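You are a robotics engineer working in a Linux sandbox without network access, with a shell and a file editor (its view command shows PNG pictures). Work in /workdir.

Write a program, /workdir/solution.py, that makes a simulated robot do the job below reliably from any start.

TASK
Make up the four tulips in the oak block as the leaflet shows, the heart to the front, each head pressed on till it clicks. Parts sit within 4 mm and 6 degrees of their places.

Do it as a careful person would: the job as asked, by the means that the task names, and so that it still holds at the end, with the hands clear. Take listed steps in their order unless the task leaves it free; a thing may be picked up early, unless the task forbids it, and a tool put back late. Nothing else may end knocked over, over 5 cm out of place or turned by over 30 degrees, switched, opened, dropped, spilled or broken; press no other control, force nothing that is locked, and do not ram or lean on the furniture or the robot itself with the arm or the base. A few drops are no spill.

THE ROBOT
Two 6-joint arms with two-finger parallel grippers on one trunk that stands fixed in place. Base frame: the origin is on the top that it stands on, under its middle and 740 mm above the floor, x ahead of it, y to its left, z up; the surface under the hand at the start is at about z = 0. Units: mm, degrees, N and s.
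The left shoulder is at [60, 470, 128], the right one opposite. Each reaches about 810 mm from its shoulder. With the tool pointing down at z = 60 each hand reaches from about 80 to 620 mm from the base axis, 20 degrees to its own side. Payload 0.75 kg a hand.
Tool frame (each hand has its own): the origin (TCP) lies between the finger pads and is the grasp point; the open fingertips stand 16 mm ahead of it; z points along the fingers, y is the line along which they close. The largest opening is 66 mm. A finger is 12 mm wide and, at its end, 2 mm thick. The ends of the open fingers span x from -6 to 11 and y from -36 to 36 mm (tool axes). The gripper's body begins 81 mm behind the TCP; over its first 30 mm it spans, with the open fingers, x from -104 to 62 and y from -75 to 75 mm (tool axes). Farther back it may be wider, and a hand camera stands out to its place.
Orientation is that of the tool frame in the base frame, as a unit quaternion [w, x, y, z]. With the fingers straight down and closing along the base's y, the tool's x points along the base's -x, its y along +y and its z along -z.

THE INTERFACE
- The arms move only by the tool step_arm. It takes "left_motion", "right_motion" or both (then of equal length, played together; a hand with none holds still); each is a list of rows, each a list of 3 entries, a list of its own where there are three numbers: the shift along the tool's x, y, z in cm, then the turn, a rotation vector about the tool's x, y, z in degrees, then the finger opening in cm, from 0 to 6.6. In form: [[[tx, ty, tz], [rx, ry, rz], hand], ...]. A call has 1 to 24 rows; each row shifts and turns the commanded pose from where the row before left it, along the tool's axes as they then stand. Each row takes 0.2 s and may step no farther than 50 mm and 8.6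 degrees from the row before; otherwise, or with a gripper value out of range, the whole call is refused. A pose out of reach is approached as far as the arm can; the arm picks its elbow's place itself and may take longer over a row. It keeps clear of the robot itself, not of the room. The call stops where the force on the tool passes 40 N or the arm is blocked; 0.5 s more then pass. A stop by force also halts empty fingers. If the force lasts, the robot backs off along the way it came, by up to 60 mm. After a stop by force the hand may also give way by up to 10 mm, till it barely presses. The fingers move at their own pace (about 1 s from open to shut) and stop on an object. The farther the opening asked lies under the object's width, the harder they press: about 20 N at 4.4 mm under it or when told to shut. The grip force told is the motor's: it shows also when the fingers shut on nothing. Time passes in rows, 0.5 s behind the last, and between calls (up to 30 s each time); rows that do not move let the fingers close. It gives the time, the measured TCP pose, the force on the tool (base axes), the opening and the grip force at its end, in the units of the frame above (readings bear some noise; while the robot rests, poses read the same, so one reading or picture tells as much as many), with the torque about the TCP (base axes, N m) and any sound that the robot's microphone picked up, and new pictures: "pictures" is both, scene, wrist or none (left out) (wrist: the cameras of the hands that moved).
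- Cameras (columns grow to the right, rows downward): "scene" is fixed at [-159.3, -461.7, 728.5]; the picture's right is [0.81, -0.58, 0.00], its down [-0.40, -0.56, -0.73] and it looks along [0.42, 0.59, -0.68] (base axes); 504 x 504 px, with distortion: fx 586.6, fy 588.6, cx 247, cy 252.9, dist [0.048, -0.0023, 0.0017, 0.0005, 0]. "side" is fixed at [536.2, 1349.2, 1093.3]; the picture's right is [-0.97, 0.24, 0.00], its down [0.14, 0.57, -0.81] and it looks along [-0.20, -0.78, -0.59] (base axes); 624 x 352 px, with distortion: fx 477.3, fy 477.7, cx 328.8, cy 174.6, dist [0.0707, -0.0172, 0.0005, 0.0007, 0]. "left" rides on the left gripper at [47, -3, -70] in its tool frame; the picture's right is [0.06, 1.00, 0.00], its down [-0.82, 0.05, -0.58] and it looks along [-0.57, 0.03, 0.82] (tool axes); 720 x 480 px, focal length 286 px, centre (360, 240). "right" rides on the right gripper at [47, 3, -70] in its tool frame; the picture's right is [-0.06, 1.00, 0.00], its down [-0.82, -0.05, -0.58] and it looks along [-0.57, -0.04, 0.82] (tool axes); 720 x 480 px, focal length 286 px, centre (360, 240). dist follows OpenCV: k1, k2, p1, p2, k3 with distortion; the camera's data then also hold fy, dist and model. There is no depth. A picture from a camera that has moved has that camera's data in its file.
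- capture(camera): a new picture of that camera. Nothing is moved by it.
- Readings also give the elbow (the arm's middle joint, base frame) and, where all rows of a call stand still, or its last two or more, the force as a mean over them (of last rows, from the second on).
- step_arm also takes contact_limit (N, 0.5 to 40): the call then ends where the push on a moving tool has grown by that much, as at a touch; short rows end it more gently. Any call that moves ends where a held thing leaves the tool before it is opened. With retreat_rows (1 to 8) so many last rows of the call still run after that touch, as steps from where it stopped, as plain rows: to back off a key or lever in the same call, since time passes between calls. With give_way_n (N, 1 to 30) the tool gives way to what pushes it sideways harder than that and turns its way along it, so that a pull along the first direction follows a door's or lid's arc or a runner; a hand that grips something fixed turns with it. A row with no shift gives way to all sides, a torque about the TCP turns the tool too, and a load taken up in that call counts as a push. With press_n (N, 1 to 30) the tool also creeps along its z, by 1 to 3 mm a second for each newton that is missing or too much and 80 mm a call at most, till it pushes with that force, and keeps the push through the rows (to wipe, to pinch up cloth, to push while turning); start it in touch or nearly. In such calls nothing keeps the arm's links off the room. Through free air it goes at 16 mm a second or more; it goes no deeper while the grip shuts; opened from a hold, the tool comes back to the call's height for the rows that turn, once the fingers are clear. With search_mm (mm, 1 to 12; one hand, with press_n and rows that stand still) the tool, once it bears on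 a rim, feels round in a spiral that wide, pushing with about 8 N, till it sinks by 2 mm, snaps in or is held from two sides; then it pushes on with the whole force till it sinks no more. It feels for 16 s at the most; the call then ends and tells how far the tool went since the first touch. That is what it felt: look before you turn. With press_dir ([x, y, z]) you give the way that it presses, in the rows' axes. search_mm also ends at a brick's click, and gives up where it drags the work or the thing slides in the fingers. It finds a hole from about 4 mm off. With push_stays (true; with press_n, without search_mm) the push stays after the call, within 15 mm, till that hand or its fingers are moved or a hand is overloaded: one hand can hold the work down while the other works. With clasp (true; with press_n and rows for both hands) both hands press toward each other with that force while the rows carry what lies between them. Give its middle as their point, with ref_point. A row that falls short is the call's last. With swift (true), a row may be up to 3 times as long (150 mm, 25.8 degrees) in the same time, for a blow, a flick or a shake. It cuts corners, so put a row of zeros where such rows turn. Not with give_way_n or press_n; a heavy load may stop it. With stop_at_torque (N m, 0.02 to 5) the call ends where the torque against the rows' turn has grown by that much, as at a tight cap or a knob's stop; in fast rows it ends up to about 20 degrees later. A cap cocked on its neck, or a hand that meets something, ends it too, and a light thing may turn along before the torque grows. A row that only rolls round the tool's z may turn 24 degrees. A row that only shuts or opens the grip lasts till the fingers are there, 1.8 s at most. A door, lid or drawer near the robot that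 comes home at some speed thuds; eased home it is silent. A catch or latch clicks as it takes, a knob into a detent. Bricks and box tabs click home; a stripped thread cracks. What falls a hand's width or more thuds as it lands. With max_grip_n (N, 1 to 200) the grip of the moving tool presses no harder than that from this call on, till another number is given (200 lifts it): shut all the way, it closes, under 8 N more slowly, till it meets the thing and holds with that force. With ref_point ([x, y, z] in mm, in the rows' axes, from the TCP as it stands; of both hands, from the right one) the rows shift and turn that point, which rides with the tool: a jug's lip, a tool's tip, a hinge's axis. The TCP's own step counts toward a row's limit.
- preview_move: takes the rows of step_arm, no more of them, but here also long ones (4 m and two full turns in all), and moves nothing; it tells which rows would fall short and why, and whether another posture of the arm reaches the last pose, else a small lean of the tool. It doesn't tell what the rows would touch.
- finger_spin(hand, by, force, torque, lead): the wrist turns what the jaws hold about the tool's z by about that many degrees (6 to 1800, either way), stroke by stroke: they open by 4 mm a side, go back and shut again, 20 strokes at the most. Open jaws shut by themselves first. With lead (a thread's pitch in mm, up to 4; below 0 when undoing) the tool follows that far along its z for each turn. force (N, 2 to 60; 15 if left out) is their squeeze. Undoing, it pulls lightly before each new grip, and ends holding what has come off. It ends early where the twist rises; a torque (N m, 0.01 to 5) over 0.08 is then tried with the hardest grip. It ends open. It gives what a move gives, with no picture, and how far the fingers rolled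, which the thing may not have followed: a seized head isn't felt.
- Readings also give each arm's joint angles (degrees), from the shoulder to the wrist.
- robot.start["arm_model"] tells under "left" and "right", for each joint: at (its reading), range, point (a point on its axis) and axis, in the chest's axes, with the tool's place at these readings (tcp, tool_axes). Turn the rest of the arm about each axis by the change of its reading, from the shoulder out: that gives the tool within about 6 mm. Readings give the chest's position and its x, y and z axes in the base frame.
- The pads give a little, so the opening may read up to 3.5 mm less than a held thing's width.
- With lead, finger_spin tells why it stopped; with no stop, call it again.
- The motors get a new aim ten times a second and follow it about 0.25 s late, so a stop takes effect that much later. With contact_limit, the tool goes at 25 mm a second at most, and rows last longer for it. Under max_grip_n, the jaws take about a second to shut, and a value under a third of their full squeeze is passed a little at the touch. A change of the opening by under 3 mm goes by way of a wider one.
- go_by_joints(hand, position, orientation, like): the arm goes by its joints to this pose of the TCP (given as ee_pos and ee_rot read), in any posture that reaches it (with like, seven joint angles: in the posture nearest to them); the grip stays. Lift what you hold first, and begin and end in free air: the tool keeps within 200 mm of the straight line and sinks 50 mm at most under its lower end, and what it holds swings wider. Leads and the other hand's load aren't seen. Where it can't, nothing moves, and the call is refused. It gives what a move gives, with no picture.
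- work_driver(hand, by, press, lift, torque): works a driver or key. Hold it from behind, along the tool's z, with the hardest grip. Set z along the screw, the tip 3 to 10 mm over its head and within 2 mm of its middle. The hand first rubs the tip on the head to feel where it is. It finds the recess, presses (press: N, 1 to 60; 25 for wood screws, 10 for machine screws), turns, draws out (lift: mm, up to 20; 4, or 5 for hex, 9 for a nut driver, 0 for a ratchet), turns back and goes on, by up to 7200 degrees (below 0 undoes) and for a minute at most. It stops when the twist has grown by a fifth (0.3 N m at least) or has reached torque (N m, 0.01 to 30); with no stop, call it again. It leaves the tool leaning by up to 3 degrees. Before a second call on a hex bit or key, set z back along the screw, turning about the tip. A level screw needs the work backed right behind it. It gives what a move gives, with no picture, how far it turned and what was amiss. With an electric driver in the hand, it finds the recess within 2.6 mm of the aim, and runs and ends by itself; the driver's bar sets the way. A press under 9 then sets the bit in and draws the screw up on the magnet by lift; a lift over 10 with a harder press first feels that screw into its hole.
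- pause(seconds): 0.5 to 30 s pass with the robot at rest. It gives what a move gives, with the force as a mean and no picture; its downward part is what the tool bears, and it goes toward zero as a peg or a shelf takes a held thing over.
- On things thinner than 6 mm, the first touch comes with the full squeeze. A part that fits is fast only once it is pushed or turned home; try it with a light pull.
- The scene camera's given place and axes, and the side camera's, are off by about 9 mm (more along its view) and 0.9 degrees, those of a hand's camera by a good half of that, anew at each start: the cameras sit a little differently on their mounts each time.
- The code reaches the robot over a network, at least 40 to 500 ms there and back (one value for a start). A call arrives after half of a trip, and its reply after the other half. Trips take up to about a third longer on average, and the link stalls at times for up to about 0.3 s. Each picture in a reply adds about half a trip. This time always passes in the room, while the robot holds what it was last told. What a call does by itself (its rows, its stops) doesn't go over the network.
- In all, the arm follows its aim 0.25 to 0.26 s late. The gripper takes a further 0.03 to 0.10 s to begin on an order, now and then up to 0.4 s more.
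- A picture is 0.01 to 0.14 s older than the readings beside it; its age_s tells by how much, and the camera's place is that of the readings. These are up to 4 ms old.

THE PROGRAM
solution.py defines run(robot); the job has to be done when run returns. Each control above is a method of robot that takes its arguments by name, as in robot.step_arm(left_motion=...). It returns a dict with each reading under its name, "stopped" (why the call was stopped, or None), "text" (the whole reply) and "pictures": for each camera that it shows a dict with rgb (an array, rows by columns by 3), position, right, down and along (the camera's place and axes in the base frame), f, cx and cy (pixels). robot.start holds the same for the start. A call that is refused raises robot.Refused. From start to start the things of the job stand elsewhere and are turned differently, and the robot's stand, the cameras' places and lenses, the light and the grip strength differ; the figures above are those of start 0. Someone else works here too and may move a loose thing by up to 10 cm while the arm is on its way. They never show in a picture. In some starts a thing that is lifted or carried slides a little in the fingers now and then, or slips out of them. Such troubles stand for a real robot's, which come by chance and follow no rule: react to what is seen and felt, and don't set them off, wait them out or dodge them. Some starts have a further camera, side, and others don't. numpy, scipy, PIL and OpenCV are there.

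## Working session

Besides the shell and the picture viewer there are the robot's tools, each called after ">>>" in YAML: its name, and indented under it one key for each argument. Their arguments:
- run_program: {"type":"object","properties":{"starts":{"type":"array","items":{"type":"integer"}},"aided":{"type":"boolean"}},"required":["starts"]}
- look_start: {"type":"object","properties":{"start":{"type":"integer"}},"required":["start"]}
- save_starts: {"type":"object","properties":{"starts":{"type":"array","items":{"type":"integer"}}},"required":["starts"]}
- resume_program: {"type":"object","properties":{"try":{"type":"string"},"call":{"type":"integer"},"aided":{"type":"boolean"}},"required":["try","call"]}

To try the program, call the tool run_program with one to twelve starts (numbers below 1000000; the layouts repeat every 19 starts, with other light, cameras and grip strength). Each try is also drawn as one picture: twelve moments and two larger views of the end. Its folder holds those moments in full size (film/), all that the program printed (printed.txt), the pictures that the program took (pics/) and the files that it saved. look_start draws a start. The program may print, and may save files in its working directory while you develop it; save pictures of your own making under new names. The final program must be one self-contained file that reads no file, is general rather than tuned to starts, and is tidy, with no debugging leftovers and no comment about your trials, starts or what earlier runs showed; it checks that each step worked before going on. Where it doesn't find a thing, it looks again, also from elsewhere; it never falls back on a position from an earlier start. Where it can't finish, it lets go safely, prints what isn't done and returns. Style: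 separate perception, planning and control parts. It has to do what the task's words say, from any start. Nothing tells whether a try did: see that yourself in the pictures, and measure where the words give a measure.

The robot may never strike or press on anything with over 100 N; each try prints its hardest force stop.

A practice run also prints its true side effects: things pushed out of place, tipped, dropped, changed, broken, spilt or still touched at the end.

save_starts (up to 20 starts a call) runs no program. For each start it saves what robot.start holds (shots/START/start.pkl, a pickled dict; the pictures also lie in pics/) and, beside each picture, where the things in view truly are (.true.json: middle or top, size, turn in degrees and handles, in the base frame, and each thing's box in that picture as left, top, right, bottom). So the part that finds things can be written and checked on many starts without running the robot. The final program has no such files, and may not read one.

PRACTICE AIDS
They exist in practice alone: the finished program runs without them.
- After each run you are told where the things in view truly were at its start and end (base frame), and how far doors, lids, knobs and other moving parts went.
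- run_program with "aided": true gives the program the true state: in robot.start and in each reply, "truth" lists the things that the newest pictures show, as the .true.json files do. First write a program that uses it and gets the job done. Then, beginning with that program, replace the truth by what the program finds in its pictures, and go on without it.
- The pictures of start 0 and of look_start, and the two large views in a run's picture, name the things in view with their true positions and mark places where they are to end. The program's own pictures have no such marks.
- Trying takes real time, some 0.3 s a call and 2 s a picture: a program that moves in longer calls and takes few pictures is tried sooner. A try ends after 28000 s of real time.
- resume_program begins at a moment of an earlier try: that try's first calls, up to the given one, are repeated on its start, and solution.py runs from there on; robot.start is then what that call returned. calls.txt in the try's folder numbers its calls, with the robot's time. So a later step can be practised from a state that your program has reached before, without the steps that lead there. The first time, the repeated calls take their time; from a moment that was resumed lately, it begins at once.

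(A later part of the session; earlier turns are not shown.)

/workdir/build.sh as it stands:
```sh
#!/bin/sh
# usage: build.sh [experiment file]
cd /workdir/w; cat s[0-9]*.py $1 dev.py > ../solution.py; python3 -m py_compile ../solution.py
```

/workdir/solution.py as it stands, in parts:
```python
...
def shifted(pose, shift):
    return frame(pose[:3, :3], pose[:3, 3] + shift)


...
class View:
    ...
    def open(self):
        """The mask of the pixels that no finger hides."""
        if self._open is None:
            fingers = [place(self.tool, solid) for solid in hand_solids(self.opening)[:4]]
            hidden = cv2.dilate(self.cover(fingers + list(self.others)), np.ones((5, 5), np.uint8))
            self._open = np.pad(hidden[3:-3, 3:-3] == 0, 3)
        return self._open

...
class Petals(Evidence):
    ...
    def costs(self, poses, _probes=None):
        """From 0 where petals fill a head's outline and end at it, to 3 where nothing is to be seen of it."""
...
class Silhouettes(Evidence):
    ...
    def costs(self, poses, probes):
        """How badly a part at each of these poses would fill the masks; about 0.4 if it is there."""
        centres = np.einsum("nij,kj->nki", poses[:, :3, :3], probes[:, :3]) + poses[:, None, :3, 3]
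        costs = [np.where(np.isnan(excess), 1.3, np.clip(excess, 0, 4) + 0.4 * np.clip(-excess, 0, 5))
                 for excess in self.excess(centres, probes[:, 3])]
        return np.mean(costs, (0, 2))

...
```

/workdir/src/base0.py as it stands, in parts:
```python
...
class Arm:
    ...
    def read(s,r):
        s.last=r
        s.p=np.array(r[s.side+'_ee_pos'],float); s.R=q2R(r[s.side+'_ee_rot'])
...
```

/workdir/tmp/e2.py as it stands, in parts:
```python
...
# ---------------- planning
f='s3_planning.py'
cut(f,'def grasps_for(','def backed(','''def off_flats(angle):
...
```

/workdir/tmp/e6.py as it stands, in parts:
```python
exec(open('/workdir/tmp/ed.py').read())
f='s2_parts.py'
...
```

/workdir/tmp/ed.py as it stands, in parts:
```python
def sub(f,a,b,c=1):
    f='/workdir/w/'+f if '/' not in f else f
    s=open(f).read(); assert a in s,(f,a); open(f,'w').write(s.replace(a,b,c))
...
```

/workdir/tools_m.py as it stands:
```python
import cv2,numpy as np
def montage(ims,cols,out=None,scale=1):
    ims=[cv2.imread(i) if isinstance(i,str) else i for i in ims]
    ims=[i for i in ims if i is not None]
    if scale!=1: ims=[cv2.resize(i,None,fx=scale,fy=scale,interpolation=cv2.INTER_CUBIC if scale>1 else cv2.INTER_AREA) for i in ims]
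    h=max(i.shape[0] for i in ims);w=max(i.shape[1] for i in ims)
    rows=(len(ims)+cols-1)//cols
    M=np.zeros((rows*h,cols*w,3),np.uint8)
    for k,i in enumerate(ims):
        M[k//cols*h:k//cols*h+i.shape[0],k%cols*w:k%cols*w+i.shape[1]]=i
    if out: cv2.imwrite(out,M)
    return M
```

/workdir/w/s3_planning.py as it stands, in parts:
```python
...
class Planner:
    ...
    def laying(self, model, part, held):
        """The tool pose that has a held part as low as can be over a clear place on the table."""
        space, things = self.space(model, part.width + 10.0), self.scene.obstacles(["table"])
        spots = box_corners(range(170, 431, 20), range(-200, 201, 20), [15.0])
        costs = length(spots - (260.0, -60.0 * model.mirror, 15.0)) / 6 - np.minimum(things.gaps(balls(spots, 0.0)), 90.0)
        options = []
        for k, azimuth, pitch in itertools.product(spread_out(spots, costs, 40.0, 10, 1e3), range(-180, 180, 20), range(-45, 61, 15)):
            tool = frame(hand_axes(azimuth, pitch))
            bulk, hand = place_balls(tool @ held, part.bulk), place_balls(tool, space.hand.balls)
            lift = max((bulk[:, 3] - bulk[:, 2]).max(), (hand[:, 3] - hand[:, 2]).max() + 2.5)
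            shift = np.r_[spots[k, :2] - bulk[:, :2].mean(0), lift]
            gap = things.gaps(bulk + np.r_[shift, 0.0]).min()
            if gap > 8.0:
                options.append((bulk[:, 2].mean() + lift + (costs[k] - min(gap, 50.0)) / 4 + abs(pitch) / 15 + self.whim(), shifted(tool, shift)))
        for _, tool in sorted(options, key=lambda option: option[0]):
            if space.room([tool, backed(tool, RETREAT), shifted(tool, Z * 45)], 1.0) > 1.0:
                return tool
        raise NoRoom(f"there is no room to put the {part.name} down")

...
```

```bash
cd /workdir; cat tmp/ed.py; python3 - <<'E'
exec(open('/workdir/tmp/ed.py').read())
sub('s3_planning.py','''        """The tool pose that has a held part as low as can be over a clear place on the table."""''','''        """The tool pose that has a held part low over a clear place on the table, crosswise to the robot if it can be."""''')
sub('s3_planning.py','''                options.append((bulk[:, 2].mean() + lift + (costs[k] - min(gap, 50.0)) / 4 + abs(pitch) / 15 + self.whim(), shifted(tool, shift)))''','''                cost = bulk[:, 2].mean() + lift + (costs[k] - min(gap, 50.0)) / 4 + abs(pitch) / 15 + 25.0 * abs((tool @ held)[0, 2])
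                options.append((cost + self.whim(), shifted(tool, shift)))''')
E
./build.sh; ls -la solution.py; ls STOP 2>/dev/null; df -h /workdir | tail -1
```

```text
def sub(f,a,b,c=1):
    f='/workdir/w/'+f if '/' not in f else f
    s=open(f).read(); assert a in s,(f,a); open(f,'w').write(s.replace(a,b,c))
def cut(f,a,z,b):
    """replace from the start of a up to (not including) z"""
    f='/workdir/w/'+f if '/' not in f else f
    s=open(f).read(); i=s.index(a); j=s.index(z,i+1) if z else len(s); open(f,'w').write(s[:i]+b+s[j:])
-rw-r--r-- 1 agent agent 154639 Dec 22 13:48 solution.py
/dev/vda        252G  2.3G   79G   3% /
```

>>> run_program:
  starts: [7,8,10,2]
  aided: true

```text
start 7: the program ran to its end; ended at 3302 s after 1232 calls; force stops 0; side effects: none; picture: runs/021_start7/film.png
truly, at the start (base frame, mm): oak block middle [332.0, 139.0, 22.0], turned 1.0 degrees; short stem middle [326.0, 259.0, 21.0], turned -100.0 degrees; tulip leaf middle [480.0, -48.0, 51.0], turned -107.0 degrees; longest stem middle [339.0, 338.0, 21.0], turned -100.0 degrees; tulip leaf middle [462.0, -111.0, 51.0], turned -107.0 degrees; long stem middle [346.0, 377.0, 21.0], turned -100.0 degrees; tulip leaf middle [543.0, -66.0, 51.0], turned -107.0 degrees; shortest stem middle [333.0, 299.0, 21.0], turned -100.0 degrees; tulip leaf middle [525.0, -130.0, 51.0], turned -107.0 degrees; pink tulip head middle [322.0, -69.0, 39.0], turned 74.0 degrees; white tulip head middle [404.0, -25.0, 39.0], turned 74.0 degrees; yellow tulip head middle [342.0, 7.0, 39.0], turned -115.0 degrees; red tulip head middle [375.0, -102.0, 39.0], turned -103.0 degrees; peg board middle [427.0, -65.0, 13.0], turned -106.0 degrees; stem rest middle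 [333.0, 320.0, 12.0], turned -100.0 degrees; folded pink t-shirt middle [315.0, -320.0, 30.0], turned -89.0 degrees
truly, at the end (base frame, mm): oak block middle [212.0, 61.0, 22.0], turned -90.0 degrees; short stem middle [213.0, 142.0, 93.0], turned 121.0 degrees; tulip leaf middle [224.0, 150.0, 84.0], turned -52.0 degrees; longest stem middle [211.0, 87.0, 118.0], turned 115.0 degrees; tulip leaf middle [199.0, 28.0, 85.0], turned 120.0 degrees; long stem middle [211.0, 34.0, 105.0], turned 115.0 degrees; tulip leaf middle [199.0, 94.0, 85.0], turned 63.0 degrees; shortest stem middle [212.0, -21.0, 80.0], turned 129.0 degrees; tulip leaf middle [223.0, -29.0, 85.0], turned -127.0 degrees; pink tulip head middle [215.0, 143.0, 196.0], turned 85.0 degrees; white tulip head middle [210.0, 86.0, 247.0], turned 23.0 degrees; yellow tulip head middle [211.0, 34.0, 220.0], turned -150.0 degrees; red tulip head middle [213.0, -21.0, 172.0], turned -71.0 degrees; folded pink t-shirt middle [315.0, -320.0, 30.0], turned -89.0 degrees; folded pink t-shirt middle [323.0, -317.0, 10.0], turned -91.0 degrees; stem rest middle [333.0, 319.0, 12.0], turned -100.0 degrees
The four tulips are made up.

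start 8: the program ran to its end; ended at 1521 s after 473 calls; force stops 0; side effects: none; picture: runs/021_start8/film.png
truly, at the start (base frame, mm): oak block middle [273.0, -43.0, 22.0], turned 13.0 degrees; short stem middle [248.0, 86.0, 21.0], turned -102.0 degrees; tulip leaf middle [408.0, -252.0, 51.0], turned -110.0 degrees; longest stem middle [265.0, 164.0, 21.0], turned -102.0 degrees; tulip leaf middle [377.0, -299.0, 20.0], turned 97.0 degrees; long stem middle [273.0, 203.0, 21.0], turned -102.0 degrees; tulip leaf middle [463.0, -279.0, 19.0], turned 15.0 degrees; shortest stem middle [256.0, 125.0, 21.0], turned -102.0 degrees; tulip leaf middle [442.0, -311.0, 18.0], turned 6.0 degrees; pink tulip head middle [249.0, -263.0, 39.0], turned 70.0 degrees; white tulip head middle [334.0, -224.0, 39.0], turned 70.0 degrees; yellow tulip head middle [272.0, -201.0, 39.0], turned 70.0 degrees; red tulip head middle [311.0, -286.0, 39.0], turned 70.0 degrees; stem rest middle [258.0, 146.0, 12.0], turned -102.0 degrees; peg board middle [354.0, -266.0, 13.0], turned -110.0 degrees; leaflet middle [591.0, 87.0, 133.0], turned -86.0 degrees
truly, at the end (base frame, mm): oak block middle [379.0, 2.0, 22.0], turned -89.0 degrees; short stem middle [377.0, 83.0, 93.0], turned -171.0 degrees; tulip leaf middle [408.0, -252.0, 51.0], turned -110.0 degrees; longest stem middle [381.0, 30.0, 117.0], turned 101.0 degrees; tulip leaf middle [377.0, -299.0, 20.0], turned 97.0 degrees; long stem middle [255.0, 228.0, 21.0], turned -91.0 degrees; tulip leaf middle [463.0, -279.0, 19.0], turned 15.0 degrees; shortest stem middle [254.0, 149.0, 21.0], turned -90.0 degrees; tulip leaf middle [442.0, -311.0, 18.0], turned 6.0 degrees; pink tulip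 head middle [249.0, -263.0, 39.0], turned 70.0 degrees; white tulip head middle [334.0, -224.0, 39.0], turned 70.0 degrees; yellow tulip head middle [272.0, -201.0, 39.0], turned 70.0 degrees; red tulip head middle [311.0, -286.0, 39.0], turned 70.0 degrees; folded pink t-shirt middle [315.0, -520.0, 30.0], turned -89.0 degrees; peg board middle [354.0, -266.0, 13.0], turned -110.0 degrees; folded pink t-shirt middle [323.0, -517.0, 10.0], turned -91.0 degrees
Stopped because the 211 mm stem stood too high. Not done: stem 2, stem 3, stem 4, leaf 1, leaf 2, leaf 4, leaf 3, the pink head, the white head, the red head, the yellow head, the last check of tulip 1, the last check of tulip 2, the last check of tulip 3, the last check of tulip 4.

start 10: the program ran to its end; ended at 1807 s after 543 calls; force stops 2, the hardest at 40 N; side effects: none; picture: runs/021_start10/film.png
truly, at the start (base frame, mm): oak block middle [286.0, 116.0, 22.0], turned -124.0 degrees; short stem middle [333.0, 261.0, 21.0], turned -89.0 degrees; tulip leaf middle [315.0, -64.0, 17.0], turned 111.0 degrees; longest stem middle [331.0, 341.0, 21.0], turned -89.0 degrees; tulip leaf middle [345.0, -135.0, 51.0], turned -75.0 degrees; long stem middle [331.0, 381.0, 21.0], turned -89.0 degrees; tulip leaf middle [403.0, -51.0, 13.0], turned -146.0 degrees; shortest stem middle [332.0, 301.0, 21.0], turned -89.0 degrees; tulip leaf middle [408.0, -118.0, 51.0], turned -75.0 degrees; pink tulip head middle [204.0, -172.0, 39.0], turned 105.0 degrees; white tulip head middle [251.0, -91.0, 39.0], turned 105.0 degrees; yellow tulip head middle [187.0, -108.0, 39.0], turned 105.0 degrees; red tulip head middle [268.0, -154.0, 39.0], turned 105.0 degrees; peg board middle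 [291.0, -114.0, 13.0], turned -75.0 degrees; stem rest middle [329.0, 321.0, 12.0], turned -89.0 degrees; leaflet middle [553.0, 177.0, 133.0], turned -89.0 degrees
truly, at the end (base frame, mm): oak block middle [350.0, 114.0, 22.0], turned -90.0 degrees; short stem middle [376.0, 280.0, 21.0], turned -80.0 degrees; tulip leaf middle [315.0, -64.0, 17.0], turned 111.0 degrees; longest stem middle [349.0, 358.0, 23.0], turned -88.0 degrees; tulip leaf middle [345.0, -135.0, 51.0], turned -75.0 degrees; long stem middle [380.0, 400.0, 21.0], turned -92.0 degrees; tulip leaf middle [403.0, -51.0, 13.0], turned -146.0 degrees; shortest stem middle [391.0, 317.0, 18.0], turned -98.0 degrees; tulip leaf middle [408.0, -118.0, 51.0], turned -75.0 degrees; pink tulip head middle [204.0, -172.0, 39.0], turned 105.0 degrees; white tulip head middle [251.0, -91.0, 39.0], turned 105.0 degrees; yellow tulip head middle [187.0, -108.0, 39.0], turned 105.0 degrees; red tulip head middle [268.0, -154.0, 39.0], turned 105.0 degrees; folded pink t-shirt middle [265.0, -420.0, 30.0], turned -89.0 degrees; folded pink t-shirt middle [273.0, -417.0, 10.0], turned -91.0 degrees; stem rest middle [334.0, 341.0, 12.0], turned -92.0 degrees
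Stopped because the fingers missed the 161 mm stem. Not done: stem 1, stem 2, stem 3, stem 4, leaf 1, leaf 2, leaf 4, leaf 3, the pink head, the white head, the red head, the yellow head, the last check of tulip 1, the last check of tulip 2, the last check of tulip 3, the last check of tulip 4.

start 2: the program ran to its end; ended at 3262 s after 1111 calls; force stops 0; side effects: none; picture: runs/021_start2/film.png
truly, at the start (base frame, mm): oak block middle [358.0, 13.0, 22.0], turned -71.0 degrees; short stem middle [254.0, 223.0, 21.0], turned -109.0 degrees; tulip leaf middle [414.0, -188.0, 17.0], turned -96.0 degrees; longest stem middle [281.0, 298.0, 21.0], turned -109.0 degrees; tulip leaf middle [434.0, -245.0, 51.0], turned -91.0 degrees; long stem middle [294.0, 336.0, 21.0], turned -109.0 degrees; tulip leaf middle [500.0, -180.0, 51.0], turned -91.0 degrees; shortest stem middle [268.0, 260.0, 21.0], turned -109.0 degrees; tulip leaf middle [499.0, -246.0, 51.0], turned -91.0 degrees; pink tulip head middle [288.0, -243.0, 39.0], turned 89.0 degrees; white tulip head middle [355.0, -177.0, 39.0], turned 89.0 degrees; yellow tulip head middle [289.0, -177.0, 39.0], turned 89.0 degrees; red tulip head middle [354.0, -243.0, 39.0], turned 89.0 degrees; peg board middle [388.0, -211.0, 13.0], turned -91.0 degrees; leaflet middle [595.0, 119.0, 133.0], turned -89.0 degrees; stem rest middle [272.0, 281.0, 12.0], turned -109.0 degrees
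truly, at the end (base frame, mm): oak block middle [354.0, 7.0, 22.0], turned -88.0 degrees; short stem middle [351.0, 90.0, 93.0], turned -25.0 degrees; tulip leaf middle [363.0, 97.0, 84.0], turned -55.0 degrees; longest stem middle [352.0, 35.0, 118.0], turned -51.0 degrees; tulip leaf middle [369.0, -81.0, 85.0], turned -123.0 degrees; long stem middle [355.0, -19.0, 105.0], turned -156.0 degrees; tulip leaf middle [340.0, 41.0, 84.0], turned 62.0 degrees; shortest stem middle [358.0, -73.0, 80.0], turned -94.0 degrees; tulip leaf middle [342.0, -26.0, 84.0], turned 121.0 degrees; pink tulip head middle [351.0, 93.0, 195.0], turned 57.0 degrees; white tulip head middle [351.0, 36.0, 246.0], turned -61.0 degrees; yellow tulip head middle [354.0, -20.0, 220.0], turned -18.0 degrees; red tulip head middle [359.0, -73.0, 171.0], turned -2.0 degrees; folded pink t-shirt middle [315.0, -470.0, 30.0], turned -89.0 degrees; stem rest middle [272.0, 281.0, 12.0], turned -109.0 degrees; folded pink t-shirt middle [323.0, -467.0, 10.0], turned -91.0 degrees
The four tulips are made up.
```

```bash
cd /workdir; for s in 7 8 10 2; do echo == $s; grep -E "SETBACK|CRASH|put down|found|end cpu|caught" runs/021_start$s/notes.txt | cut -c1-200; done
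```

```text
== 7
427 t1179 SETBACK thread_leaf [1] the leaf 3 is no longer where it was
444 t1229 found leaf 3 T[ 512.6 -122.6   14.4] z[ 0.06 -0.01  1.  ] x[ 0.96 -0.27 -0.06]
794 t2171 SETBACK press_head [0] the pink head would not go on
920 t2432 caught
1232 t3302 end cpu 550.79 MB 233 wall 4148.97
== 8
161 t598 SETBACK insert_stem [0] the 161 mm stem is no longer where it was
181 t667 found 161 mm stem T[176.9 103.3  20.6] z[1.   0.06 0.  ] x[ 0.01 -0.06 -1.  ]
219 t787 SETBACK insert_stem [0] the 161 mm stem is not in its place
263 t927 found 161 mm stem T[169.  109.7  20.4] z[ 1.   -0.01  0.01] x[ 0.01  0.01 -1.  ]
339 t1140 SETBACK insert_stem [1] the 211 mm stem stood too high
358 t1193 SETBACK insert_stem [1] the 211 mm stem stood too high
377 t1244 SETBACK insert_stem [1] the 211 mm stem stood too high
395 t1294 SETBACK insert_stem [1] the 211 mm stem stood too high
414 t1348 SETBACK insert_stem [1] the 211 mm stem stood too high
432 t1400 SETBACK insert_stem [1] the 211 mm stem stood too high
451 t1454 SETBACK insert_stem [1] the 211 mm stem stood too high
471 t1512 SETBACK insert_stem [1] the 211 mm stem stood too high
473 t1521 end cpu 200.67 MB 246 wall 1479.57
== 10
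233 t690 SETBACK insert_stem [0] the 161 mm stem would not go on
233 t690 put down 161 mm stem T[261.8 257.4  23.3] z[ 0.99  0.03 -0.14] x[-0.14 -0.14 -0.98]
240 t715 SETBACK insert_stem [0] there is no room to fit the 161 mm stem
287 t909 found 161 mm stem T[256.7 257.4  20.8] z[1.   0.02 0.01] x[ 0.01 -0.02 -1.  ]
299 t942 SETBACK insert_stem [0] the fingers missed the 161 mm stem
343 t1099 found 161 mm stem T[254.6 257.3  20.5] z[1.   0.02 0.01] x[ 0.01 -0.03 -1.  ]
355 t1134 SETBACK insert_stem [0] the fingers missed the 161 mm stem
376 t1222 SETBACK insert_stem [0] stopped in row 9 (right hand): the force on the tool passed its limit at 40 N (the readings are from after the stop); the commanded pose is now the measured one
424 t1416 found 161 mm stem T[251.4 259.3  20.7] z[ 1.   -0.    0.01] x[ 0.01  0.   -1.  ]
432 t1438 SETBACK insert_stem [0] the fingers missed the 161 mm stem
459 t1513 SETBACK insert_stem [0] stopped in row 5 (right hand): the force on the tool passed its limit at 40 N (the readings are from after the stop); the commanded pose is now the measured one
534 t1782 found 161 mm stem T[247.2 289.1  21.4] z[ 0.99 -0.12  0.01] x[ 0.02  0.12 -0.99]
542 t1803 SETBACK insert_stem [0] the fingers missed the 161 mm stem
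543 t1807 end cpu 1732.52 MB 235 wall 3560.70
== 2
219 t644 SETBACK insert_stem [1] the 211 mm stem has turned in the fingers
270 t784 SETBACK insert_stem [2] the 186 mm stem has turned in the fingers
543 t1609 SETBACK thread_leaf [3] the leaf 2 is no longer where it was
560 t1664 found leaf 2 T[ 481.8 -244.5   11. ] z[0.06 0.   1.  ] x[ 1.   -0.02 -0.06]
564 t1686 SETBACK thread_leaf [3] the leaf 2 is no longer where it was
582 t1743 found leaf 2 T[ 481.8 -244.5   10.9] z[0.06 0.   1.  ] x[ 1.   -0.02 -0.06]
1111 t3262 end cpu 305.31 MB 233 wall 3815.12
```

```bash
cd /workdir/tmp; cat lib.py; cat fin.py; python3 fin.py 021_start7 021_start2
```

```text
import sys,glob,pickle,json,time,os
sys.path.insert(0,'/workdir')
from tools_m import montage
for _f in sorted(glob.glob('/workdir/w/s[0-9]*.py')): exec(compile(open(_f).read(),_f,'exec'))
np.set_printoptions(precision=2, suppress=True, linewidth=170)
def truth(r,name):
    for t in r.get('truth',[]):
        if t['name']==name: return t
def draw(view,fits=(),pts=(),scale=1,flip=False):
    im=cv2.resize(view.rgb[...,::-1].copy(),None,fx=scale,fy=scale,interpolation=cv2.INTER_CUBIC)
    def dot(p,c,r=1): cv2.circle(im,tuple(np.round(np.clip((p+.5)*scale-.5,-9e3,9e3)).astype(int)),r,c,-1)
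    for f in fits:
        if f is None: continue
        for m in f.marks:
            if m.view is view:
                for p in m.pixels: dot(p,(255,0,255))
    for P in pts:
        for p in view.project(np.atleast_2d(P)): dot(p,(255,255,0))
    return im[::-1,::-1].copy() if flip else im
class Run:
    def __init__(s,d):
        s.d=sorted(glob.glob(f'/workdir/runs/{d}*'),key=len)[0] if not d.startswith('/') else d; D=pickle.load(open(s.d+'/log.pkl','rb')); s.log=[dict(pictures={},n=i) for i in range(D['log'][0]['n'])]+D['log']; s.notes=D['notes']
        ms=[n for n in s.notes if n[1]=='models']
        if ms:
            s.models={}
            for d in ms[0][2]: m=ArmModel.__new__(ArmModel); m.__dict__.update(d); s.models[m.side]=m
        else: s.models={k:ArmModel(k,s.log[0]) for k in('left','right')}
        s.files={}
        for k in s.models:
            fs=sorted(glob.glob(s.d+f'/pics/*_{k}.png'),key=lambda f:int(os.path.basename(f).split('_')[0])); ns=[r['n'] for r in s.log if k in r['pictures']]
            s.files.update({(n,k):f for n,f in zip(ns[::-1],fs[::-1])})
        c=[n for n in s.notes if n[1]=='calibrate']
        if c: s.models['left'].errors,s.models['right'].errors=c[-1][3]; s.ncal=c[-1][0]; s.block=c[-1][4]
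    def view(s,n,side=None):
        r=s.log[n]; side=side or [k for k in r['pictures'] if k in s.models][0]
        r=dict(r); r['pictures']={side:dict(r['pictures'][side],rgb=cv2.imread(s.files[n,side])[...,::-1].copy())}
        o=s.models['left' if side=='right' else 'right']; T=o.tool(o.true_joints(o.joints_in(r)))
        v=View(s.models[side],r,[place(T,x) for x in hand_solids(r[o.side+'_gripper_width'])]); v.n=n; v.truth=r.get('truth'); return v
    def shots(s,a=1,b=10**9): return [(r['n'],k) for r in s.log if a<=r['n']<=b for k in r['pictures'] if k in s.models]
    def true(s,name,n=None):
        for r in s.log[:None if n is None else n+1][::-1]:
            t=truth(r,name)
            if t: return t
def note(*a): pass
def zoom(v,c,mm,pts=(),marks=(),size=400):
    q=v.project(c); k=size/2/(mm*v.scale(c)); h=size/2
    im=cv2.warpAffine(v.rgb[...,::-1].copy(),np.array([[-k,0,h+q[0]*k],[0,-k,h+q[1]*k]]),(size,size),flags=cv2.INTER_CUBIC)
    for P in pts:
        for u in v.project(np.atleast_2d(P)): cv2.circle(im,tuple(np.round(np.clip(h-(u-q)*k,-9e3,9e3)).astype(int)),1,(255,0,255),-1)
    for m in marks:
        if m.view is v:
            for u in m.pixels: cv2.circle(im,tuple(np.round(h-(u-q)*k).astype(int)),1,(255,255,0),-1)
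    return im
def outl(v,T,solids): return place(T,outline(v,T,solids)[0])
def plot(series,title='',size=(260,215)):
    W,H=size; im=np.full((H,W,3),255,np.uint8); xs=np.concatenate([s[0] for s in series]); ys=np.concatenate([s[1] for s in series])
    x0,x1,y0,y1=xs.min(),xs.max()+1e-6,ys.min(),ys.max()+1e-6
    f=lambda x,y:(int(8+(x-x0)/(x1-x0)*(W-16)),int(H-18-(y-y0)/(y1-y0)*(H-42)))
    cv2.line(im,f(0,y0),f(0,y1),(200,200,200)); cv2.line(im,f(x0,0),f(x1,0),(200,200,200))
    for (x,y),c in zip(series,((200,0,0),(0,0,220),(0,150,0))):
        P=[f(a,b) for a,b in zip(x,y)]
        for a,b in zip(P,P[1:]): cv2.line(im,a,b,c)
        for a in P: cv2.circle(im,a,2,c,-1)
    cv2.putText(im,title,(4,13),0,.42,(0,0,0)); cv2.putText(im,'x %.2f..%.2f y %.2f..%.2f'%(x0,x1,y0,y1),(4,H-4),0,.42,(0,0,0)); cv2.rectangle(im,(0,0),(W-1,H-1),(0,0,0))
    return im
def load_job(run,n):
    class U(pickle.Unpickler):
        def persistent_load(s,k): return None if k=='@robot' else globals()[k]
    return U(open('/workdir/runs/%s/ck_%d.pkl'%(run,n),'rb')).load()
from lib import *
def report(get):
    b=get('oak block')[0]; B=flat_frame(*b['centre'][:2],b['yaw']); Bi=inverse(B)
    print('block',b['centre'],b['yaw'],b['tilt'])
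    for k,(sn,hn) in enumerate(zip(['short stem','longest stem','long stem','shortest stem'],HEAD_COLOURS)):
        s=get(sn)[0]; h=get(hn+' tulip head')[0]; hole=HOLES[k]*(1,1,0)
        L=min(get('tulip leaf'),key=lambda t:length((place(Bi,t['centre'])-hole)[:2]-12*heading(LEAF_DIRECTIONS[k])[:2]))
        lc=turn(-Z*LEAF_DIRECTIONS[k])@(place(Bi,L['centre'])-hole)
        print(k,'stem',(place(Bi,s['centre'])-hole-Z*(12+STEM_LENGTHS[k]/2)).round(0),s['tilt'],'head',(place(Bi,h['centre'])-hole-Z*(34+STEM_LENGTHS[k])).round(0),h['tilt'],'leaf',lc.round(0),'yawerr',wrap(L['yaw']+90-b['yaw']-LEAF_DIRECTIONS[k]),'tilt',L['tilt'])
if __name__=='__main__':
  for d in sys.argv[1:]:
    R=Run(d)
    def get(name):
        if name!='tulip leaf': return [R.true(name)]
        for r in R.log[::-1]:
            L=[t for t in r.get('truth') or [] if t['name']==name]
            if len(L)==4: return L
    report(get)
block [212.0, 61.0, 22.0] -90.0 0
0 stem [-0.  1.  0.] 1 head [-1.  3.  1.] 2 leaf [14. -0. 84.] yawerr 3.0 tilt 5
1 stem [ 1. -1.  0.] 1 head [ 2. -2.  2.] 1 leaf [14.  1. 85.] yawerr 3.0 tilt 4
2 stem [ 0. -1.  0.] 0 head [ 0. -1.  0.] 1 leaf [14. -1. 85.] yawerr 0.0 tilt 4
3 stem [1. 0. 0.] 1 head [1. 1. 2.] 2 leaf [14. -1. 85.] yawerr -2.0 tilt 4
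block [354.0, 7.0, 22.0] -88.0 0
0 stem [-2. -0.  0.] 2 head [-5.  0.  0.] 1 leaf [15.  0. 84.] yawerr -2.0 tilt 5
1 stem [-1. -1.  0.] 1 head [-2. -2.  1.] 2 leaf [15. -0. 84.] yawerr 0.0 tilt 5
2 stem [-1.  0.  0.] 0 head [-0. -1.  0.] 1 leaf [14. -2. 84.] yawerr -1.0 tilt 5
3 stem [-1.  1.  0.] 1 head [-1.  2.  1.] 2 leaf [14.  1. 85.] yawerr 0.0 tilt 5
```

```bash
cd /workdir; grep -vE " settle | press | lower " runs/021_start2/notes.txt | sed -n '/CHECKPOINT the yellow head/,$p' | cut -c1-190 | head -70
```

```text
944 t2730 CHECKPOINT the yellow head
955 t2772 lean [-1.7   3.62]
955 t2772 truth 955 pink tulip head [355.00, 85.00, 195.00] yaw 64.00 tilt 3 [166.00, 225.00]
955 t2772 truth 955 oak block [354.00, 7.00, 22.00] yaw -88.00 tilt 0 [0.00, 44.00]
955 t2772 leaf 0 -1.26 0.82 38.43 0.80 -87.83 T[345.4  88.8  45.5] z[0.07 0.04 1.  ] x[ 0.78  0.62 -0.08]
955 t2772 truth leaf [363.00, 96.00, 85.00] dir 39.00 tilt 5
955 t2772 grasp [[0.76, left, pink head, [29.00, 42, -67.50, 2, 0.00]]]
958 t2781 again 0.78 3.04 T[349.5  85.2 166.2] z[-0.02  0.01  1.  ] x[ 1.   -0.01  0.02]
961 t2788 gripped 32.90 [0.15 0.59 0.66]
961 t2788 upright [ -3.64   2.66 154.85]
978 t2843 lean [-8.14 12.77]
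978 t2843 truth 978 pink tulip head [350.00, 93.00, 195.00] yaw 62.00 tilt 1 [166.00, 224.00]
978 t2843 truth 978 oak block [354.00, 7.00, 22.00] yaw -88.00 tilt 0 [0.00, 44.00]
978 t2843 leaf 0 -0.61 0.90 37.80 0.79 -87.81 T[345.3  89.6  45.8] z[0.04 0.08 1.  ] x[ 0.79  0.61 -0.08]
978 t2843 truth leaf [362.00, 98.00, 84.00] dir 38.00 tilt 5
978 t2843 grasp [[0.82, left, pink head, [29.00, 42, -60.00, 2, 0.00]]]
981 t2852 again 0.79 2.57 T[344.5  92.4 166.2] z[-0.05  0.06  1.  ] x[ 1.   -0.    0.05]
985 t2861 gripped 32.10 [0.66 0.87 0.27]
985 t2861 upright [ -7.75  10.58 154.51]
1000 t2910 leaf 0 2.96 0.86 34.16 0.77 -87.88 T[344.9  89.6  45.5] z[0.05 0.08 1.  ] x[ 0.83  0.56 -0.08]
1000 t2910 truth leaf [362.00, 97.00, 85.00] dir 35.00 tilt 5
1000 t2910 CHECKPOINT the last check of tulip 1
1008 t2939 lean [-8.54  0.02]
1008 t2939 truth 1008 white tulip head [346.00, 34.00, 246.00] yaw -57.00 tilt 3 [216.00, 276.00]
1008 t2939 truth 1008 oak block [354.00, 7.00, 22.00] yaw -88.00 tilt 0 [0.00, 44.00]
1008 t2939 leaf 1 -5.06 0.89 157.39 0.79 -87.67 T[347.5  35.1  46.2] z[-0.11  0.02  0.99] x[-0.92  0.38 -0.11]
1008 t2939 truth leaf [339.00, 40.00, 84.00] dir 156.00 tilt 6
1008 t2939 swing -5.06 left 65.00 [[-0.11, -5.17]]
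1015 t2960 collar 12.90
1016 t2962 swung [ 0.32 -0.38  0.09] 0.08 12.80 [-0.1  0.4 -0.9]
1027 t2996 lean [-7.94 -2.72]
1027 t2996 truth 1027 white tulip head [346.00, 32.00, 246.00] yaw -61.00 tilt 3 [216.00, 276.00]
1027 t2996 truth 1027 oak block [354.00, 7.00, 22.00] yaw -88.00 tilt 0 [0.00, 44.00]
1027 t2996 leaf 1 -1.65 0.88 154.11 0.81 -87.54 T[347.7  35.1  45.7] z[-0.11  0.01  0.99] x[-0.89  0.44 -0.1 ]
1027 t2996 truth leaf [339.00, 40.00, 84.00] dir 153.00 tilt 6
1027 t2996 grasp [[0.45, left, white head, [29.00, 42, 15.00, 2, 0.00]]]
1031 t3008 again 0.55 1.06 T[340.8  32.7 217.6] z[-0.03 -0.03  1.  ] x[ 1.   -0.01  0.03]
1035 t3016 gripped 31.90 [ 0.12 -0.33  1.23]
1035 t3016 upright [ -6.57  -3.11 206.81]
1048 t3053 lean [-2.67  1.28]
1048 t3053 truth 1048 white tulip head [351.00, 36.00, 246.00] yaw -61.00 tilt 2 [216.00, 276.00]
1048 t3053 truth 1048 oak block [354.00, 7.00, 22.00] yaw -88.00 tilt 0 [0.00, 44.00]
1048 t3053 leaf 1 -0.45 0.90 152.80 0.79 -87.66 T[347.9  35.2  45.7] z[-0.09  0.02  1.  ] x[-0.89  0.46 -0.09]
1048 t3053 truth leaf [341.00, 41.00, 85.00] dir 152.00 tilt 5
1048 t3053 CHECKPOINT the last check of tulip 2
1057 t3082 lean [-1.37  0.01]
1057 t3082 truth 1057 yellow tulip head [354.00, -20.00, 220.00] yaw -18.00 tilt 1 [191.00, 249.00]
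1057 t3082 truth 1057 oak block [354.00, 7.00, 22.00] yaw -88.00 tilt 0 [0.00, 44.00]
1057 t3082 leaf 2 1.97 0.81 -149.43 0.83 -87.47 T[350.4 -17.   45.4] z[-0.07 -0.04  1.  ] x[-0.86 -0.51 -0.08]
1057 t3082 truth leaf [343.00, -26.00, 84.00] dir -149.00 tilt 5
1057 t3082 CHECKPOINT the last check of tulip 3
1066 t3117 lean [ 0.08 -7.38]
1066 t3117 truth 1066 red tulip head [359.00, -77.00, 171.00] yaw -3.00 tilt 2 [142.00, 201.00]
1066 t3117 truth 1066 oak block [354.00, 7.00, 22.00] yaw -88.00 tilt 0 [0.00, 44.00]
1066 t3117 leaf 3 1.12 0.88 -33.92 0.76 -87.80 T[351.7 -72.3  45.4] z[ 0.08 -0.06  1.  ] x[ 0.83 -0.56 -0.1 ]
1066 t3117 truth leaf [369.00, -83.00, 84.00] dir -33.00 tilt 6
1066 t3117 grasp [[0.74, right, red head, [29.00, 42, 90.00, 2, 0.00]]]
1070 t3128 again 0.72 3.72 T[354.4 -77.5 145. ] z[-0.03 -0.04  1.  ] x[1.   0.01 0.03]
1073 t3135 gripped 33.20 [ 0.35 -0.29  0.8 ]
1073 t3135 upright [  2.8   -4.85 133.76]
1087 t3185 lean [-4.97 -2.56]
1087 t3185 truth 1087 red tulip head [354.00, -71.00, 171.00] yaw -3.00 tilt 1 [142.00, 200.00]
1087 t3185 truth 1087 oak block [354.00, 7.00, 22.00] yaw -88.00 tilt 0 [0.00, 44.00]
1087 t3185 leaf 3 1.10 0.87 -33.87 0.77 -87.77 T[351.  -71.6  44.9] z[ 0.05 -0.02  1.  ] x[ 0.83 -0.56 -0.05]
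1087 t3185 truth leaf [367.00, -81.00, 85.00] dir -33.00 tilt 3
1087 t3185 grasp [[0.72, right, red head, [29.00, 42, 37.50, 2, 0.00]]]
1090 t3195 again 0.89 3.82 T[347.4 -72.1 144.4] z[-0.03 -0.01  1.  ] x[1.   0.   0.03]
1095 t3205 gripped 33.70 [-0.93  0.37  0.48]
1095 t3205 upright [ -5.28   1.29 132.87]
1110 t3256 lean [ 0.87 -2.71]
```

```bash
cd /workdir; grep -vE " settle | press " runs/021_start8/notes.txt | sed -n '/CHECKPOINT turning/,$p' | cut -c1-200 | head -90
```

```text
157 t555 CHECKPOINT turning the block
157 t555 grasp [[-6.70, left, 161 mm stem, [20, 61, -15.00, 13, 3.00]]]
161 t598 again 0.00 17.77 T[160.4  84.8  20.9] z[ 0.97 -0.25  0.  ] x[ 0.05  0.18 -0.98]
161 t598 SETBACK insert_stem [0] the 161 mm stem is no longer where it was
164 t609 block T[374.3   1.3   0. ] z[0. 0. 1.] x[ 0.01 -1.    0.  ] 0.83
164 t609 truth 164 oak block [379.00, 2.00, 22.00] yaw -89.00 tilt 0 [0.00, 44.00]
181 t667 found 161 mm stem T[176.9 103.3  20.6] z[1.   0.06 0.  ] x[ 0.01 -0.06 -1.  ]
181 t667 grasp [[-6.44, left, 161 mm stem, [36, 61, 22.50, 13, 3.24]]]
184 t679 again 0.88 1.16 T[177.9 103.9  20.3] z[1.   0.05 0.  ] x[ 0.01 -0.06 -1.  ]
191 t698 gripped 8.00 [-1.41 -0.35  4.44]
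193 t703 way 0.00 -109.50 28.00 [  29.69   27.59   99.39   71.13   65.46 -120.2 ]
197 t721 watch 12.00 40.00 [ 75.71  37.07  62.7  -39.2   65.76  75.7 ]
219 t787 stem excess None
219 t787 SETBACK insert_stem [0] the 161 mm stem is not in its place
221 t793 block T[374.7   1.5   0. ] z[0. 0. 1.] x[ 0.01 -1.    0.  ] 0.82
221 t793 truth 221 oak block [379.00, 2.00, 22.00] yaw -89.00 tilt 0 [0.00, 44.00]
263 t927 found 161 mm stem T[169.  109.7  20.4] z[ 1.   -0.01  0.01] x[ 0.01  0.01 -1.  ]
263 t927 grasp [[-8.60, left, 161 mm stem, [20, 61, -7.50, 13, 3.81]]]
266 t939 again 0.82 0.39 T[169.2 109.6  20.3] z[ 1.   -0.02 -0.  ] x[-0.    0.01 -1.  ]
269 t946 gripped 4.50 [ 0.4  -0.9   0.71]
271 t951 way 5.29 -97.50 11.00 [  31.21   24.29  109.37   82.32   53.91 -124.94]
275 t967 watch 20.00 40.00 [ 74.08  32.2   71.21 -38.36  57.01  69.91]
277 t971 held 0.86 [0.42 0.93 0.07] [ 7.94 -0.1   4.41]
277 t971 off [-0.13 -0.38 14.01] 0.35 T[373.6  82.5  44.2] z[0. 0. 1.] x[1. 0. 0.]
280 t976 held 0.81 [-0.09  0.15 -0.03] [0.49 0.03 0.28]
280 t976 off [ 0.34 -0.31  3.33] 0.20 T[373.4  82.3  44.3] z[0. 0. 1.] x[1. 0. 0.]
281 t979 lower -1 [ 0.89 -0.48  1.99] [ 4.2 -1.3 -1.5]
282 t981 lower 2 [-0.09  0.02 -1.58] [ 0.6  0.7 -1.2]
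283 t983 lower 5 [ 0.39 -0.6  -1.23] [ 2.5 -0.2  2.5]
284 t986 rubbed 5 [-0.18  0.02 -1.83] [-3.   3.   0.8]
285 t988 lower 8 [ 0.24 -0.11 -7.26] [ 0.8  0.9 -0.5]
286 t990 lower 11 [  0.37  -0.04 -10.26] [-2.3  3.  -0.3]
294 t1015 stem excess 0.80
294 t1015 CHECKPOINT stem 1
294 t1015 grasp [[-2.62, left, 211 mm stem, [20, 56, 172.50, 13, 2.17]]]
300 t1036 again 0.94 3.54 T[350.6 186.5  19.1] z[-1.    0.01  0.  ] x[0. 0. 1.]
303 t1043 gripped 4.70 [ 0.39 -0.1  -0.23]
305 t1048 way 5.20 22.50 11.00 [ 73.28  44.72  67.56 -56.35  82.26 111.71]
309 t1066 watch 124.00 40.00 [ 36.21  42.09  49.55  40.02  87.32 -89.37]
311 t1070 held 0.70 [ 0.   -0.02 -1.53] [-0.04  0.07 -0.18]
311 t1070 off [-2.14 -0.24 19.16] 0.40 T[374.2  28.3  44.2] z[0. 0. 1.] x[1. 0. 0.]
314 t1076 held 0.77 [-0.06  0.29  0.16] [-0.01 -0.05 -0.08]
314 t1076 off [0.14 0.48 3.11] 0.62 T[374.   28.3  44.3] z[0. 0. 1.] x[1. 0. 0.]
315 t1078 lower -1 [-0.06 -0.49  0.87] [  2.6 -10.8   0.3]
316 t1080 lower 2 [ 0.32 -0.3  -1.03] [-0.4 -0.9  1.9]
317 t1082 lower 5 [ 0.2  -0.02 -3.02] [-1.  -1.3  0.9]
318 t1084 lower 8 [-0.   -0.16 -7.  ] [-1.7  8.3  0.7]
319 t1086 lower 11 [  0.1    0.35 -12.04] [-1.1  4.1 -0.4]
326 t1106 stem excess 8.20
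326 t1106 grasp [[0.39, left, 211 mm stem, [69.80, 56, -7.50, 8, 0.00]]]
331 t1123 again 0.92 16.05 T[383.6  27.1  31.6] z[ 0.02 -0.02  1.  ] x[ 1.   -0.   -0.02]
334 t1130 gripped 5.00 [0.45 0.04 0.98]
339 t1140 SETBACK insert_stem [1] the 211 mm stem stood too high
344 t1156 stem excess 8.20
344 t1156 grasp [[0.17, left, 211 mm stem, [71.80, 56, 7.50, 8, 0.21]]]
349 t1174 again 0.86 21.61 T[387.4  29.8  36.2] z[ 0.02 -0.01  1.  ] x[ 1.   -0.01 -0.02]
353 t1183 gripped 4.60 [ 0.41 -0.36  0.28]
358 t1193 SETBACK insert_stem [1] the 211 mm stem stood too high
363 t1209 stem excess 7.20
363 t1209 grasp [[0.21, left, 211 mm stem, [72.80, 56, -7.50, 8, 0.17]]]
368 t1225 again 0.89 20.22 T[386.5  26.4  34.3] z[ 0.01 -0.02  1.  ] x[ 1.   -0.01 -0.01]
372 t1234 gripped 4.90 [-0.02  0.13  0.43]
377 t1244 SETBACK insert_stem [1] the 211 mm stem stood too high
382 t1260 stem excess 5.60
382 t1260 grasp [[0.03, left, 211 mm stem, [70.40, 56, -7.50, 8, 0.35]]]
387 t1277 again 0.87 16.91 T[383.9  27.5  29.6] z[0.03 0.03 1.  ] x[ 1.    0.02 -0.03]
390 t1284 gripped 4.80 [-0.48 -0.34  0.55]
395 t1294 SETBACK insert_stem [1] the 211 mm stem stood too high
400 t1310 stem excess 5.20
400 t1310 grasp [[0.10, left, 211 mm stem, [72.80, 56, 7.50, 8, 0.29]]]
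405 t1329 again 0.90 25.10 T[389.5  31.1  35.9] z[0.01 0.03 1.  ] x[ 1.    0.02 -0.01]
409 t1338 gripped 4.80 [ 0.03 -0.16  0.66]
414 t1348 SETBACK insert_stem [1] the 211 mm stem stood too high
419 t1364 stem excess 6.60
419 t1364 grasp [[0.24, left, 211 mm stem, [71.40, 56, 30.00, 8, 0.15]]]
424 t1384 again 0.84 21.58 T[385.1  35.3  34.7] z[0.01 0.01 1.  ] x[ 1.   -0.   -0.01]
427 t1391 gripped 4.50 [ 0.1  -0.06  0.93]
432 t1400 SETBACK insert_stem [1] the 211 mm stem stood too high
437 t1419 stem excess 6.20
437 t1419 grasp [[-0.04, right, 211 mm stem, [71.80, 56, 7.50, 8, 0.12]]]
442 t1436 again 0.87 23.15 T[388.   29.8  36.1] z[0.01 0.02 1.  ] x[ 1.    0.02 -0.01]
446 t1445 gripped 4.60 [-0.77 -0.1  -0.23]
451 t1454 SETBACK insert_stem [1] the 211 mm stem stood too high
456 t1472 stem excess 5.80
456 t1472 grasp [[0.20, left, 211 mm stem, [70.20, 56, 30.00, 8, 0.19]]]
461 t1491 again 0.87 21.59 T[385.4  35.5  33.5] z[ 0.02 -0.    1.  ] x[ 1.   -0.01 -0.02]
466 t1502 gripped 4.70 [ 0.4  -0.08  1.61]
471 t1512 SETBACK insert_stem [1] the 211 mm stem stood too high
473 t1521 end cpu 200.67 MB 246 wall 1479.57
```

```bash
cd /workdir; grep -vE " settle | press " runs/021_start10/notes.txt | sed -n '/calibrate/,$p' | cut -c1-220 | grep -vE "truth|parts" | head -90
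```

```text
55 t167 calibrate [0.95 0.32 0.53 0.63 0.58 0.69 1.41 0.86 1.84 0.99 1.62 5.71 1.79 1.81 1.84 3.2  0.87 1.04 3.47 0.57 0.97 0.88 1.53] [[-0.19  0.01  0.11  1.35 -0.44 -5.19 -0.   -0.   -0.13 -0.1  -0.01  0.04  0.03  0.3 
88 t274 board T[ 288.8 -116.2    1.3] z[0. 0. 1.] x[0.97 0.26 0.  ]
88 t274 survey T[457.8 170.7   0. ] z[0. 0. 1.] x[1.   0.01 0.  ]
88 t274 CHECKPOINT looking over the table
90 t281 block T[286.4 114.    0. ] z[0. 0. 1.] x[-0.57 -0.82  0.  ] 34.41
90 t281 grasp [[-5.64, left, 161 mm stem, [20, 61, 0.00, 13, 3.00]]]
90 t281 grasp [[1.12, left, 211 mm stem, [34, 56, 0.00, 8, 0.00]]]
90 t281 grasp [[-0.05, left, 186 mm stem, [26, 56, 0.00, 11, 1.27]]]
90 t281 grasp [[-0.85, left, 136 mm stem, [38, 56, 0.00, 13, 1.33]]]
90 t281 grasp [[-10.80, right, leaf 2, [11, 73, -52.50, 12, 3.07]]]
90 t281 grasp [[-9.54, right, leaf 3, [9, 38, 0.00, 12, 4.33]]]
90 t281 grasp [[-4.94, right, leaf 1, [11, 38, 172.50, 9, 3.67]]]
90 t281 rehearsal [310.38  89.96] 7 there is no room to grasp the leaf 4
90 t281 grasp [[-5.64, left, 161 mm stem, [20, 61, 0.00, 13, 3.00]]]
90 t281 grasp [[1.12, left, 211 mm stem, [34, 56, 0.00, 8, 0.00]]]
90 t281 grasp [[-0.05, left, 186 mm stem, [26, 56, 0.00, 11, 1.27]]]
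90 t281 grasp [[-1.97, left, 136 mm stem, [38, 61, 0.00, 13, 2.17]]]
90 t281 rehearsal [262.38  77.96] 4 there is no room to grasp the leaf 1
90 t281 grasp [[-5.64, left, 161 mm stem, [20, 61, 0.00, 13, 3.00]]]
90 t281 grasp [[1.12, left, 211 mm stem, [34, 56, 0.00, 8, 0.00]]]
90 t281 grasp [[-0.05, left, 186 mm stem, [26, 56, 0.00, 11, 1.27]]]
90 t281 grasp [[-0.85, left, 136 mm stem, [38, 56, 0.00, 13, 1.33]]]
90 t281 grasp [[-6.50, right, leaf 2, [9, 80, -45.00, 12, 3.30]]]
90 t281 rehearsal [346.38 113.96] 5 there is no room to grasp the leaf 1
90 t281 grasp [[-5.64, left, 161 mm stem, [20, 61, 0.00, 13, 3.00]]]
90 t281 grasp [[1.12, left, 211 mm stem, [34, 56, 0.00, 8, 0.00]]]
90 t281 grasp [[-0.05, left, 186 mm stem, [26, 56, 0.00, 11, 1.27]]]
90 t281 grasp [[-0.85, left, 136 mm stem, [38, 56, 0.00, 13, 1.33]]]
90 t281 grasp [[-6.26, left, leaf 2, [11, 66, -37.50, 12, 2.44]]]
90 t281 rehearsal [382.38 113.96] 5 there is no room to grasp the leaf 1
90 t281 grasp [[-5.64, left, 161 mm stem, [20, 61, 0.00, 13, 3.00]]]
90 t281 grasp [[1.12, left, 211 mm stem, [34, 56, 0.00, 8, 0.00]]]
90 t281 grasp [[-0.05, left, 186 mm stem, [26, 56, 0.00, 11, 1.27]]]
90 t281 grasp [[-1.45, left, 136 mm stem, [38, 56, 0.00, 13, 1.33]]]
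90 t281 grasp [[-9.82, left, leaf 2, [11, 73, -30.00, 12, 2.66]]]
90 t281 grasp [[-8.00, right, leaf 3, [11, 38, 0.00, 9, 4.08]]]
90 t281 grasp [[-4.94, right, leaf 1, [11, 38, 172.50, 9, 3.67]]]
90 t281 rehearsal [226.38  65.96] 7 there is no room to grasp the leaf 4
90 t281 grasp [[-5.64, left, 161 mm stem, [20, 61, 0.00, 13, 3.00]]]
90 t281 grasp [[1.12, left, 211 mm stem, [34, 56, 0.00, 8, 0.00]]]
90 t281 grasp [[-0.05, left, 186 mm stem, [26, 56, 0.00, 11, 1.27]]]
90 t281 grasp [[-1.32, left, 136 mm stem, [38, 56, 0.00, 13, 1.33]]]
90 t281 grasp [[-6.40, right, leaf 2, [11, 73, -45.00, 12, 3.30]]]
90 t281 grasp [[-13.62, right, leaf 3, [11, 45, 0.00, 9, 3.58]]]
90 t281 grasp [[-4.94, right, leaf 1, [11, 38, 172.50, 9, 3.67]]]
90 t281 rehearsal [286.38 101.96] 7 there is no room to grasp the leaf 4
90 t281 grasp [[-5.64, left, 161 mm stem, [20, 61, 0.00, 13, 3.00]]]
90 t281 grasp [[1.12, left, 211 mm stem, [34, 56, 0.00, 8, 0.00]]]
90 t281 grasp [[-0.05, left, 186 mm stem, [26, 56, 0.00, 11, 1.27]]]
90 t281 grasp [[-0.85, left, 136 mm stem, [38, 56, 0.00, 13, 1.33]]]
90 t281 grasp [[-6.26, left, leaf 2, [11, 66, -37.50, 12, 2.44]]]
90 t281 rehearsal [406.38 101.96] 5 there is no room to grasp the leaf 1
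90 t281 grasp [[-5.64, left, 161 mm stem, [20, 61, 0.00, 13, 3.00]]]
90 t281 grasp [[1.12, left, 211 mm stem, [34, 56, 0.00, 8, 0.00]]]
90 t281 grasp [[-0.05, left, 186 mm stem, [26, 56, 0.00, 11, 1.27]]]
90 t281 grasp [[-0.85, left, 136 mm stem, [38, 56, 0.00, 13, 1.33]]]
90 t281 grasp [[-8.62, left, leaf 2, [9, 58, -37.50, 12, 1.37]]]
90 t281 grasp [[-8.68, right, leaf 3, [11, 38, 0.00, 9, 4.08]]]
90 t281 grasp [[-4.94, right, leaf 1, [11, 38, 172.50, 9, 3.67]]]
90 t281 rehearsal [238.38 101.96] 7 there is no room to grasp the leaf 4
90 t281 stroke 5 6 T[310.4  90.    0. ] z[0. 0. 1.] x[ 0. -1.  0.]
97 t336 holes [0.82 0.85 1.97 1.61]
105 t351 squeezed T[-0.1  0.5  0. ] z[0. 0. 1.] x[-1.  0.  0.] [ 1.8 13.8 -4.8] [-11.7 -28.9   2.9] [355.62 209.99  42.03] [222.45  14.48  42.58]
106 t356 lag [ 2.44 -0.41  2.97] T[310.9  92.4   0. ] z[0. 0. 1.] x[-0.05 -1.    0.  ] [12.8  7.9  0.6] [-13.3 -29.9  -1.4]
107 t357 lag [ 2.01 -0.05  1.82] T[310.5  92.    0. ] z[0. 0. 1.] x[-0.03 -1.    0.  ] [ 4.4 16.2  0.6] [ -4.3 -14.6  -0.6]
108 t359 lag [ 0.27 -0.87  0.27] T[311.2  90.2   0. ] z[0. 0. 1.] x[-0. -1.  0.] [ 6.2 13.7  1.4] [ -6.2 -19.6  -1. ]
116 t380 block T[309.9  86.3   0. ] z[0. 0. 1.] x[-0.02 -1.    0.  ] 0.99
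116 t380 grasp [[-5.64, left, 161 mm stem, [20, 61, 0.00, 13, 3.00]]]
116 t380 grasp [[1.12, left, 211 mm stem, [34, 56, 0.00, 8, 0.00]]]
116 t380 grasp [[-0.05, left, 186 mm stem, [26, 56, 0.00, 11, 1.27]]]
116 t380 grasp [[-0.85, left, 136 mm stem, [38, 56, 0.00, 13, 1.33]]]
116 t380 rehearsal [309.93  86.31] 4 there is no room to grasp the leaf 1
116 t380 stroke 5 3 T[285.9  98.3   0. ] z[0. 0. 1.] x[ 0. -1.  0.]
122 t425 holes [3.79 3.88 3.42 3.8 ]
129 t438 squeezed T[-2.9 -1.3  0. ] z[0. 0. 1.] x[-1. -0.  0.] [-7.  25.4  8. ] [5.1 3.7 4.7] [313.95 207.14  42.82] [308.78 -28.64  42.07]
130 t440 lag [-4.6  -9.96 -1.93] T[296.   94.1   0. ] z[0. 0. 1.] x[ 0.03 -1.    0.  ] [12.7  2.4 -0.2] [14.8  2.8  2.7]
131 t442 lag [-2.13 -4.11 -1.27] T[290.1  96.3   0. ] z[0. 0. 1.] x[ 0.02 -1.    0.  ] [7.4 5.9 1.7] [10.2 -6.7  4.4]
132 t444 lag [-1.61 -2.74 -0.57] T[288.7  96.7   0. ] z[0. 0. 1.] x[ 0.01 -1.    0.  ] [6.9 6.8 3.9] [  3.9 -17.2   0.2]
133 t445 lag [-1.38 -2.01 -0.3 ] T[287.9  96.9   0. ] z[0. 0. 1.] x[ 0.01 -1.    0.  ] [6.6 3.9 4. ] [  7.5 -12.5   3.6]
141 t467 block T[290.5 100.5   0. ] z[0. 0. 1.] x[ 0.01 -1.    0.  ] 0.43
141 t467 grasp [[-5.64, left, 161 mm stem, [20, 61, 0.00, 13, 3.00]]]
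141 t467 grasp [[1.12, left, 211 mm stem, [34, 56, 0.00, 8, 0.00]]]
141 t467 grasp [[-0.05, left, 186 mm stem, [26, 56, 0.00, 11, 1.27]]]
141 t467 grasp [[-0.85, left, 136 mm stem, [38, 56, 0.00, 13, 1.33]]]
141 t467 grasp [[-6.31, right, leaf 2, [9, 73, -45.00, 12, 2.80]]]
141 t467 grasp [[-13.62, right, leaf 3, [11, 45, 0.00, 9, 3.58]]]
141 t467 grasp [[-4.95, right, leaf 1, [11, 38, 172.50, 9, 3.68]]]
141 t467 rehearsal [290.5  100.52] 7 there is no room to grasp the leaf 4
141 t467 CHECKPOINT turning the block
141 t467 grasp [[-5.64, left, 161 mm stem, [20, 61, 0.00, 13, 3.00]]]
```

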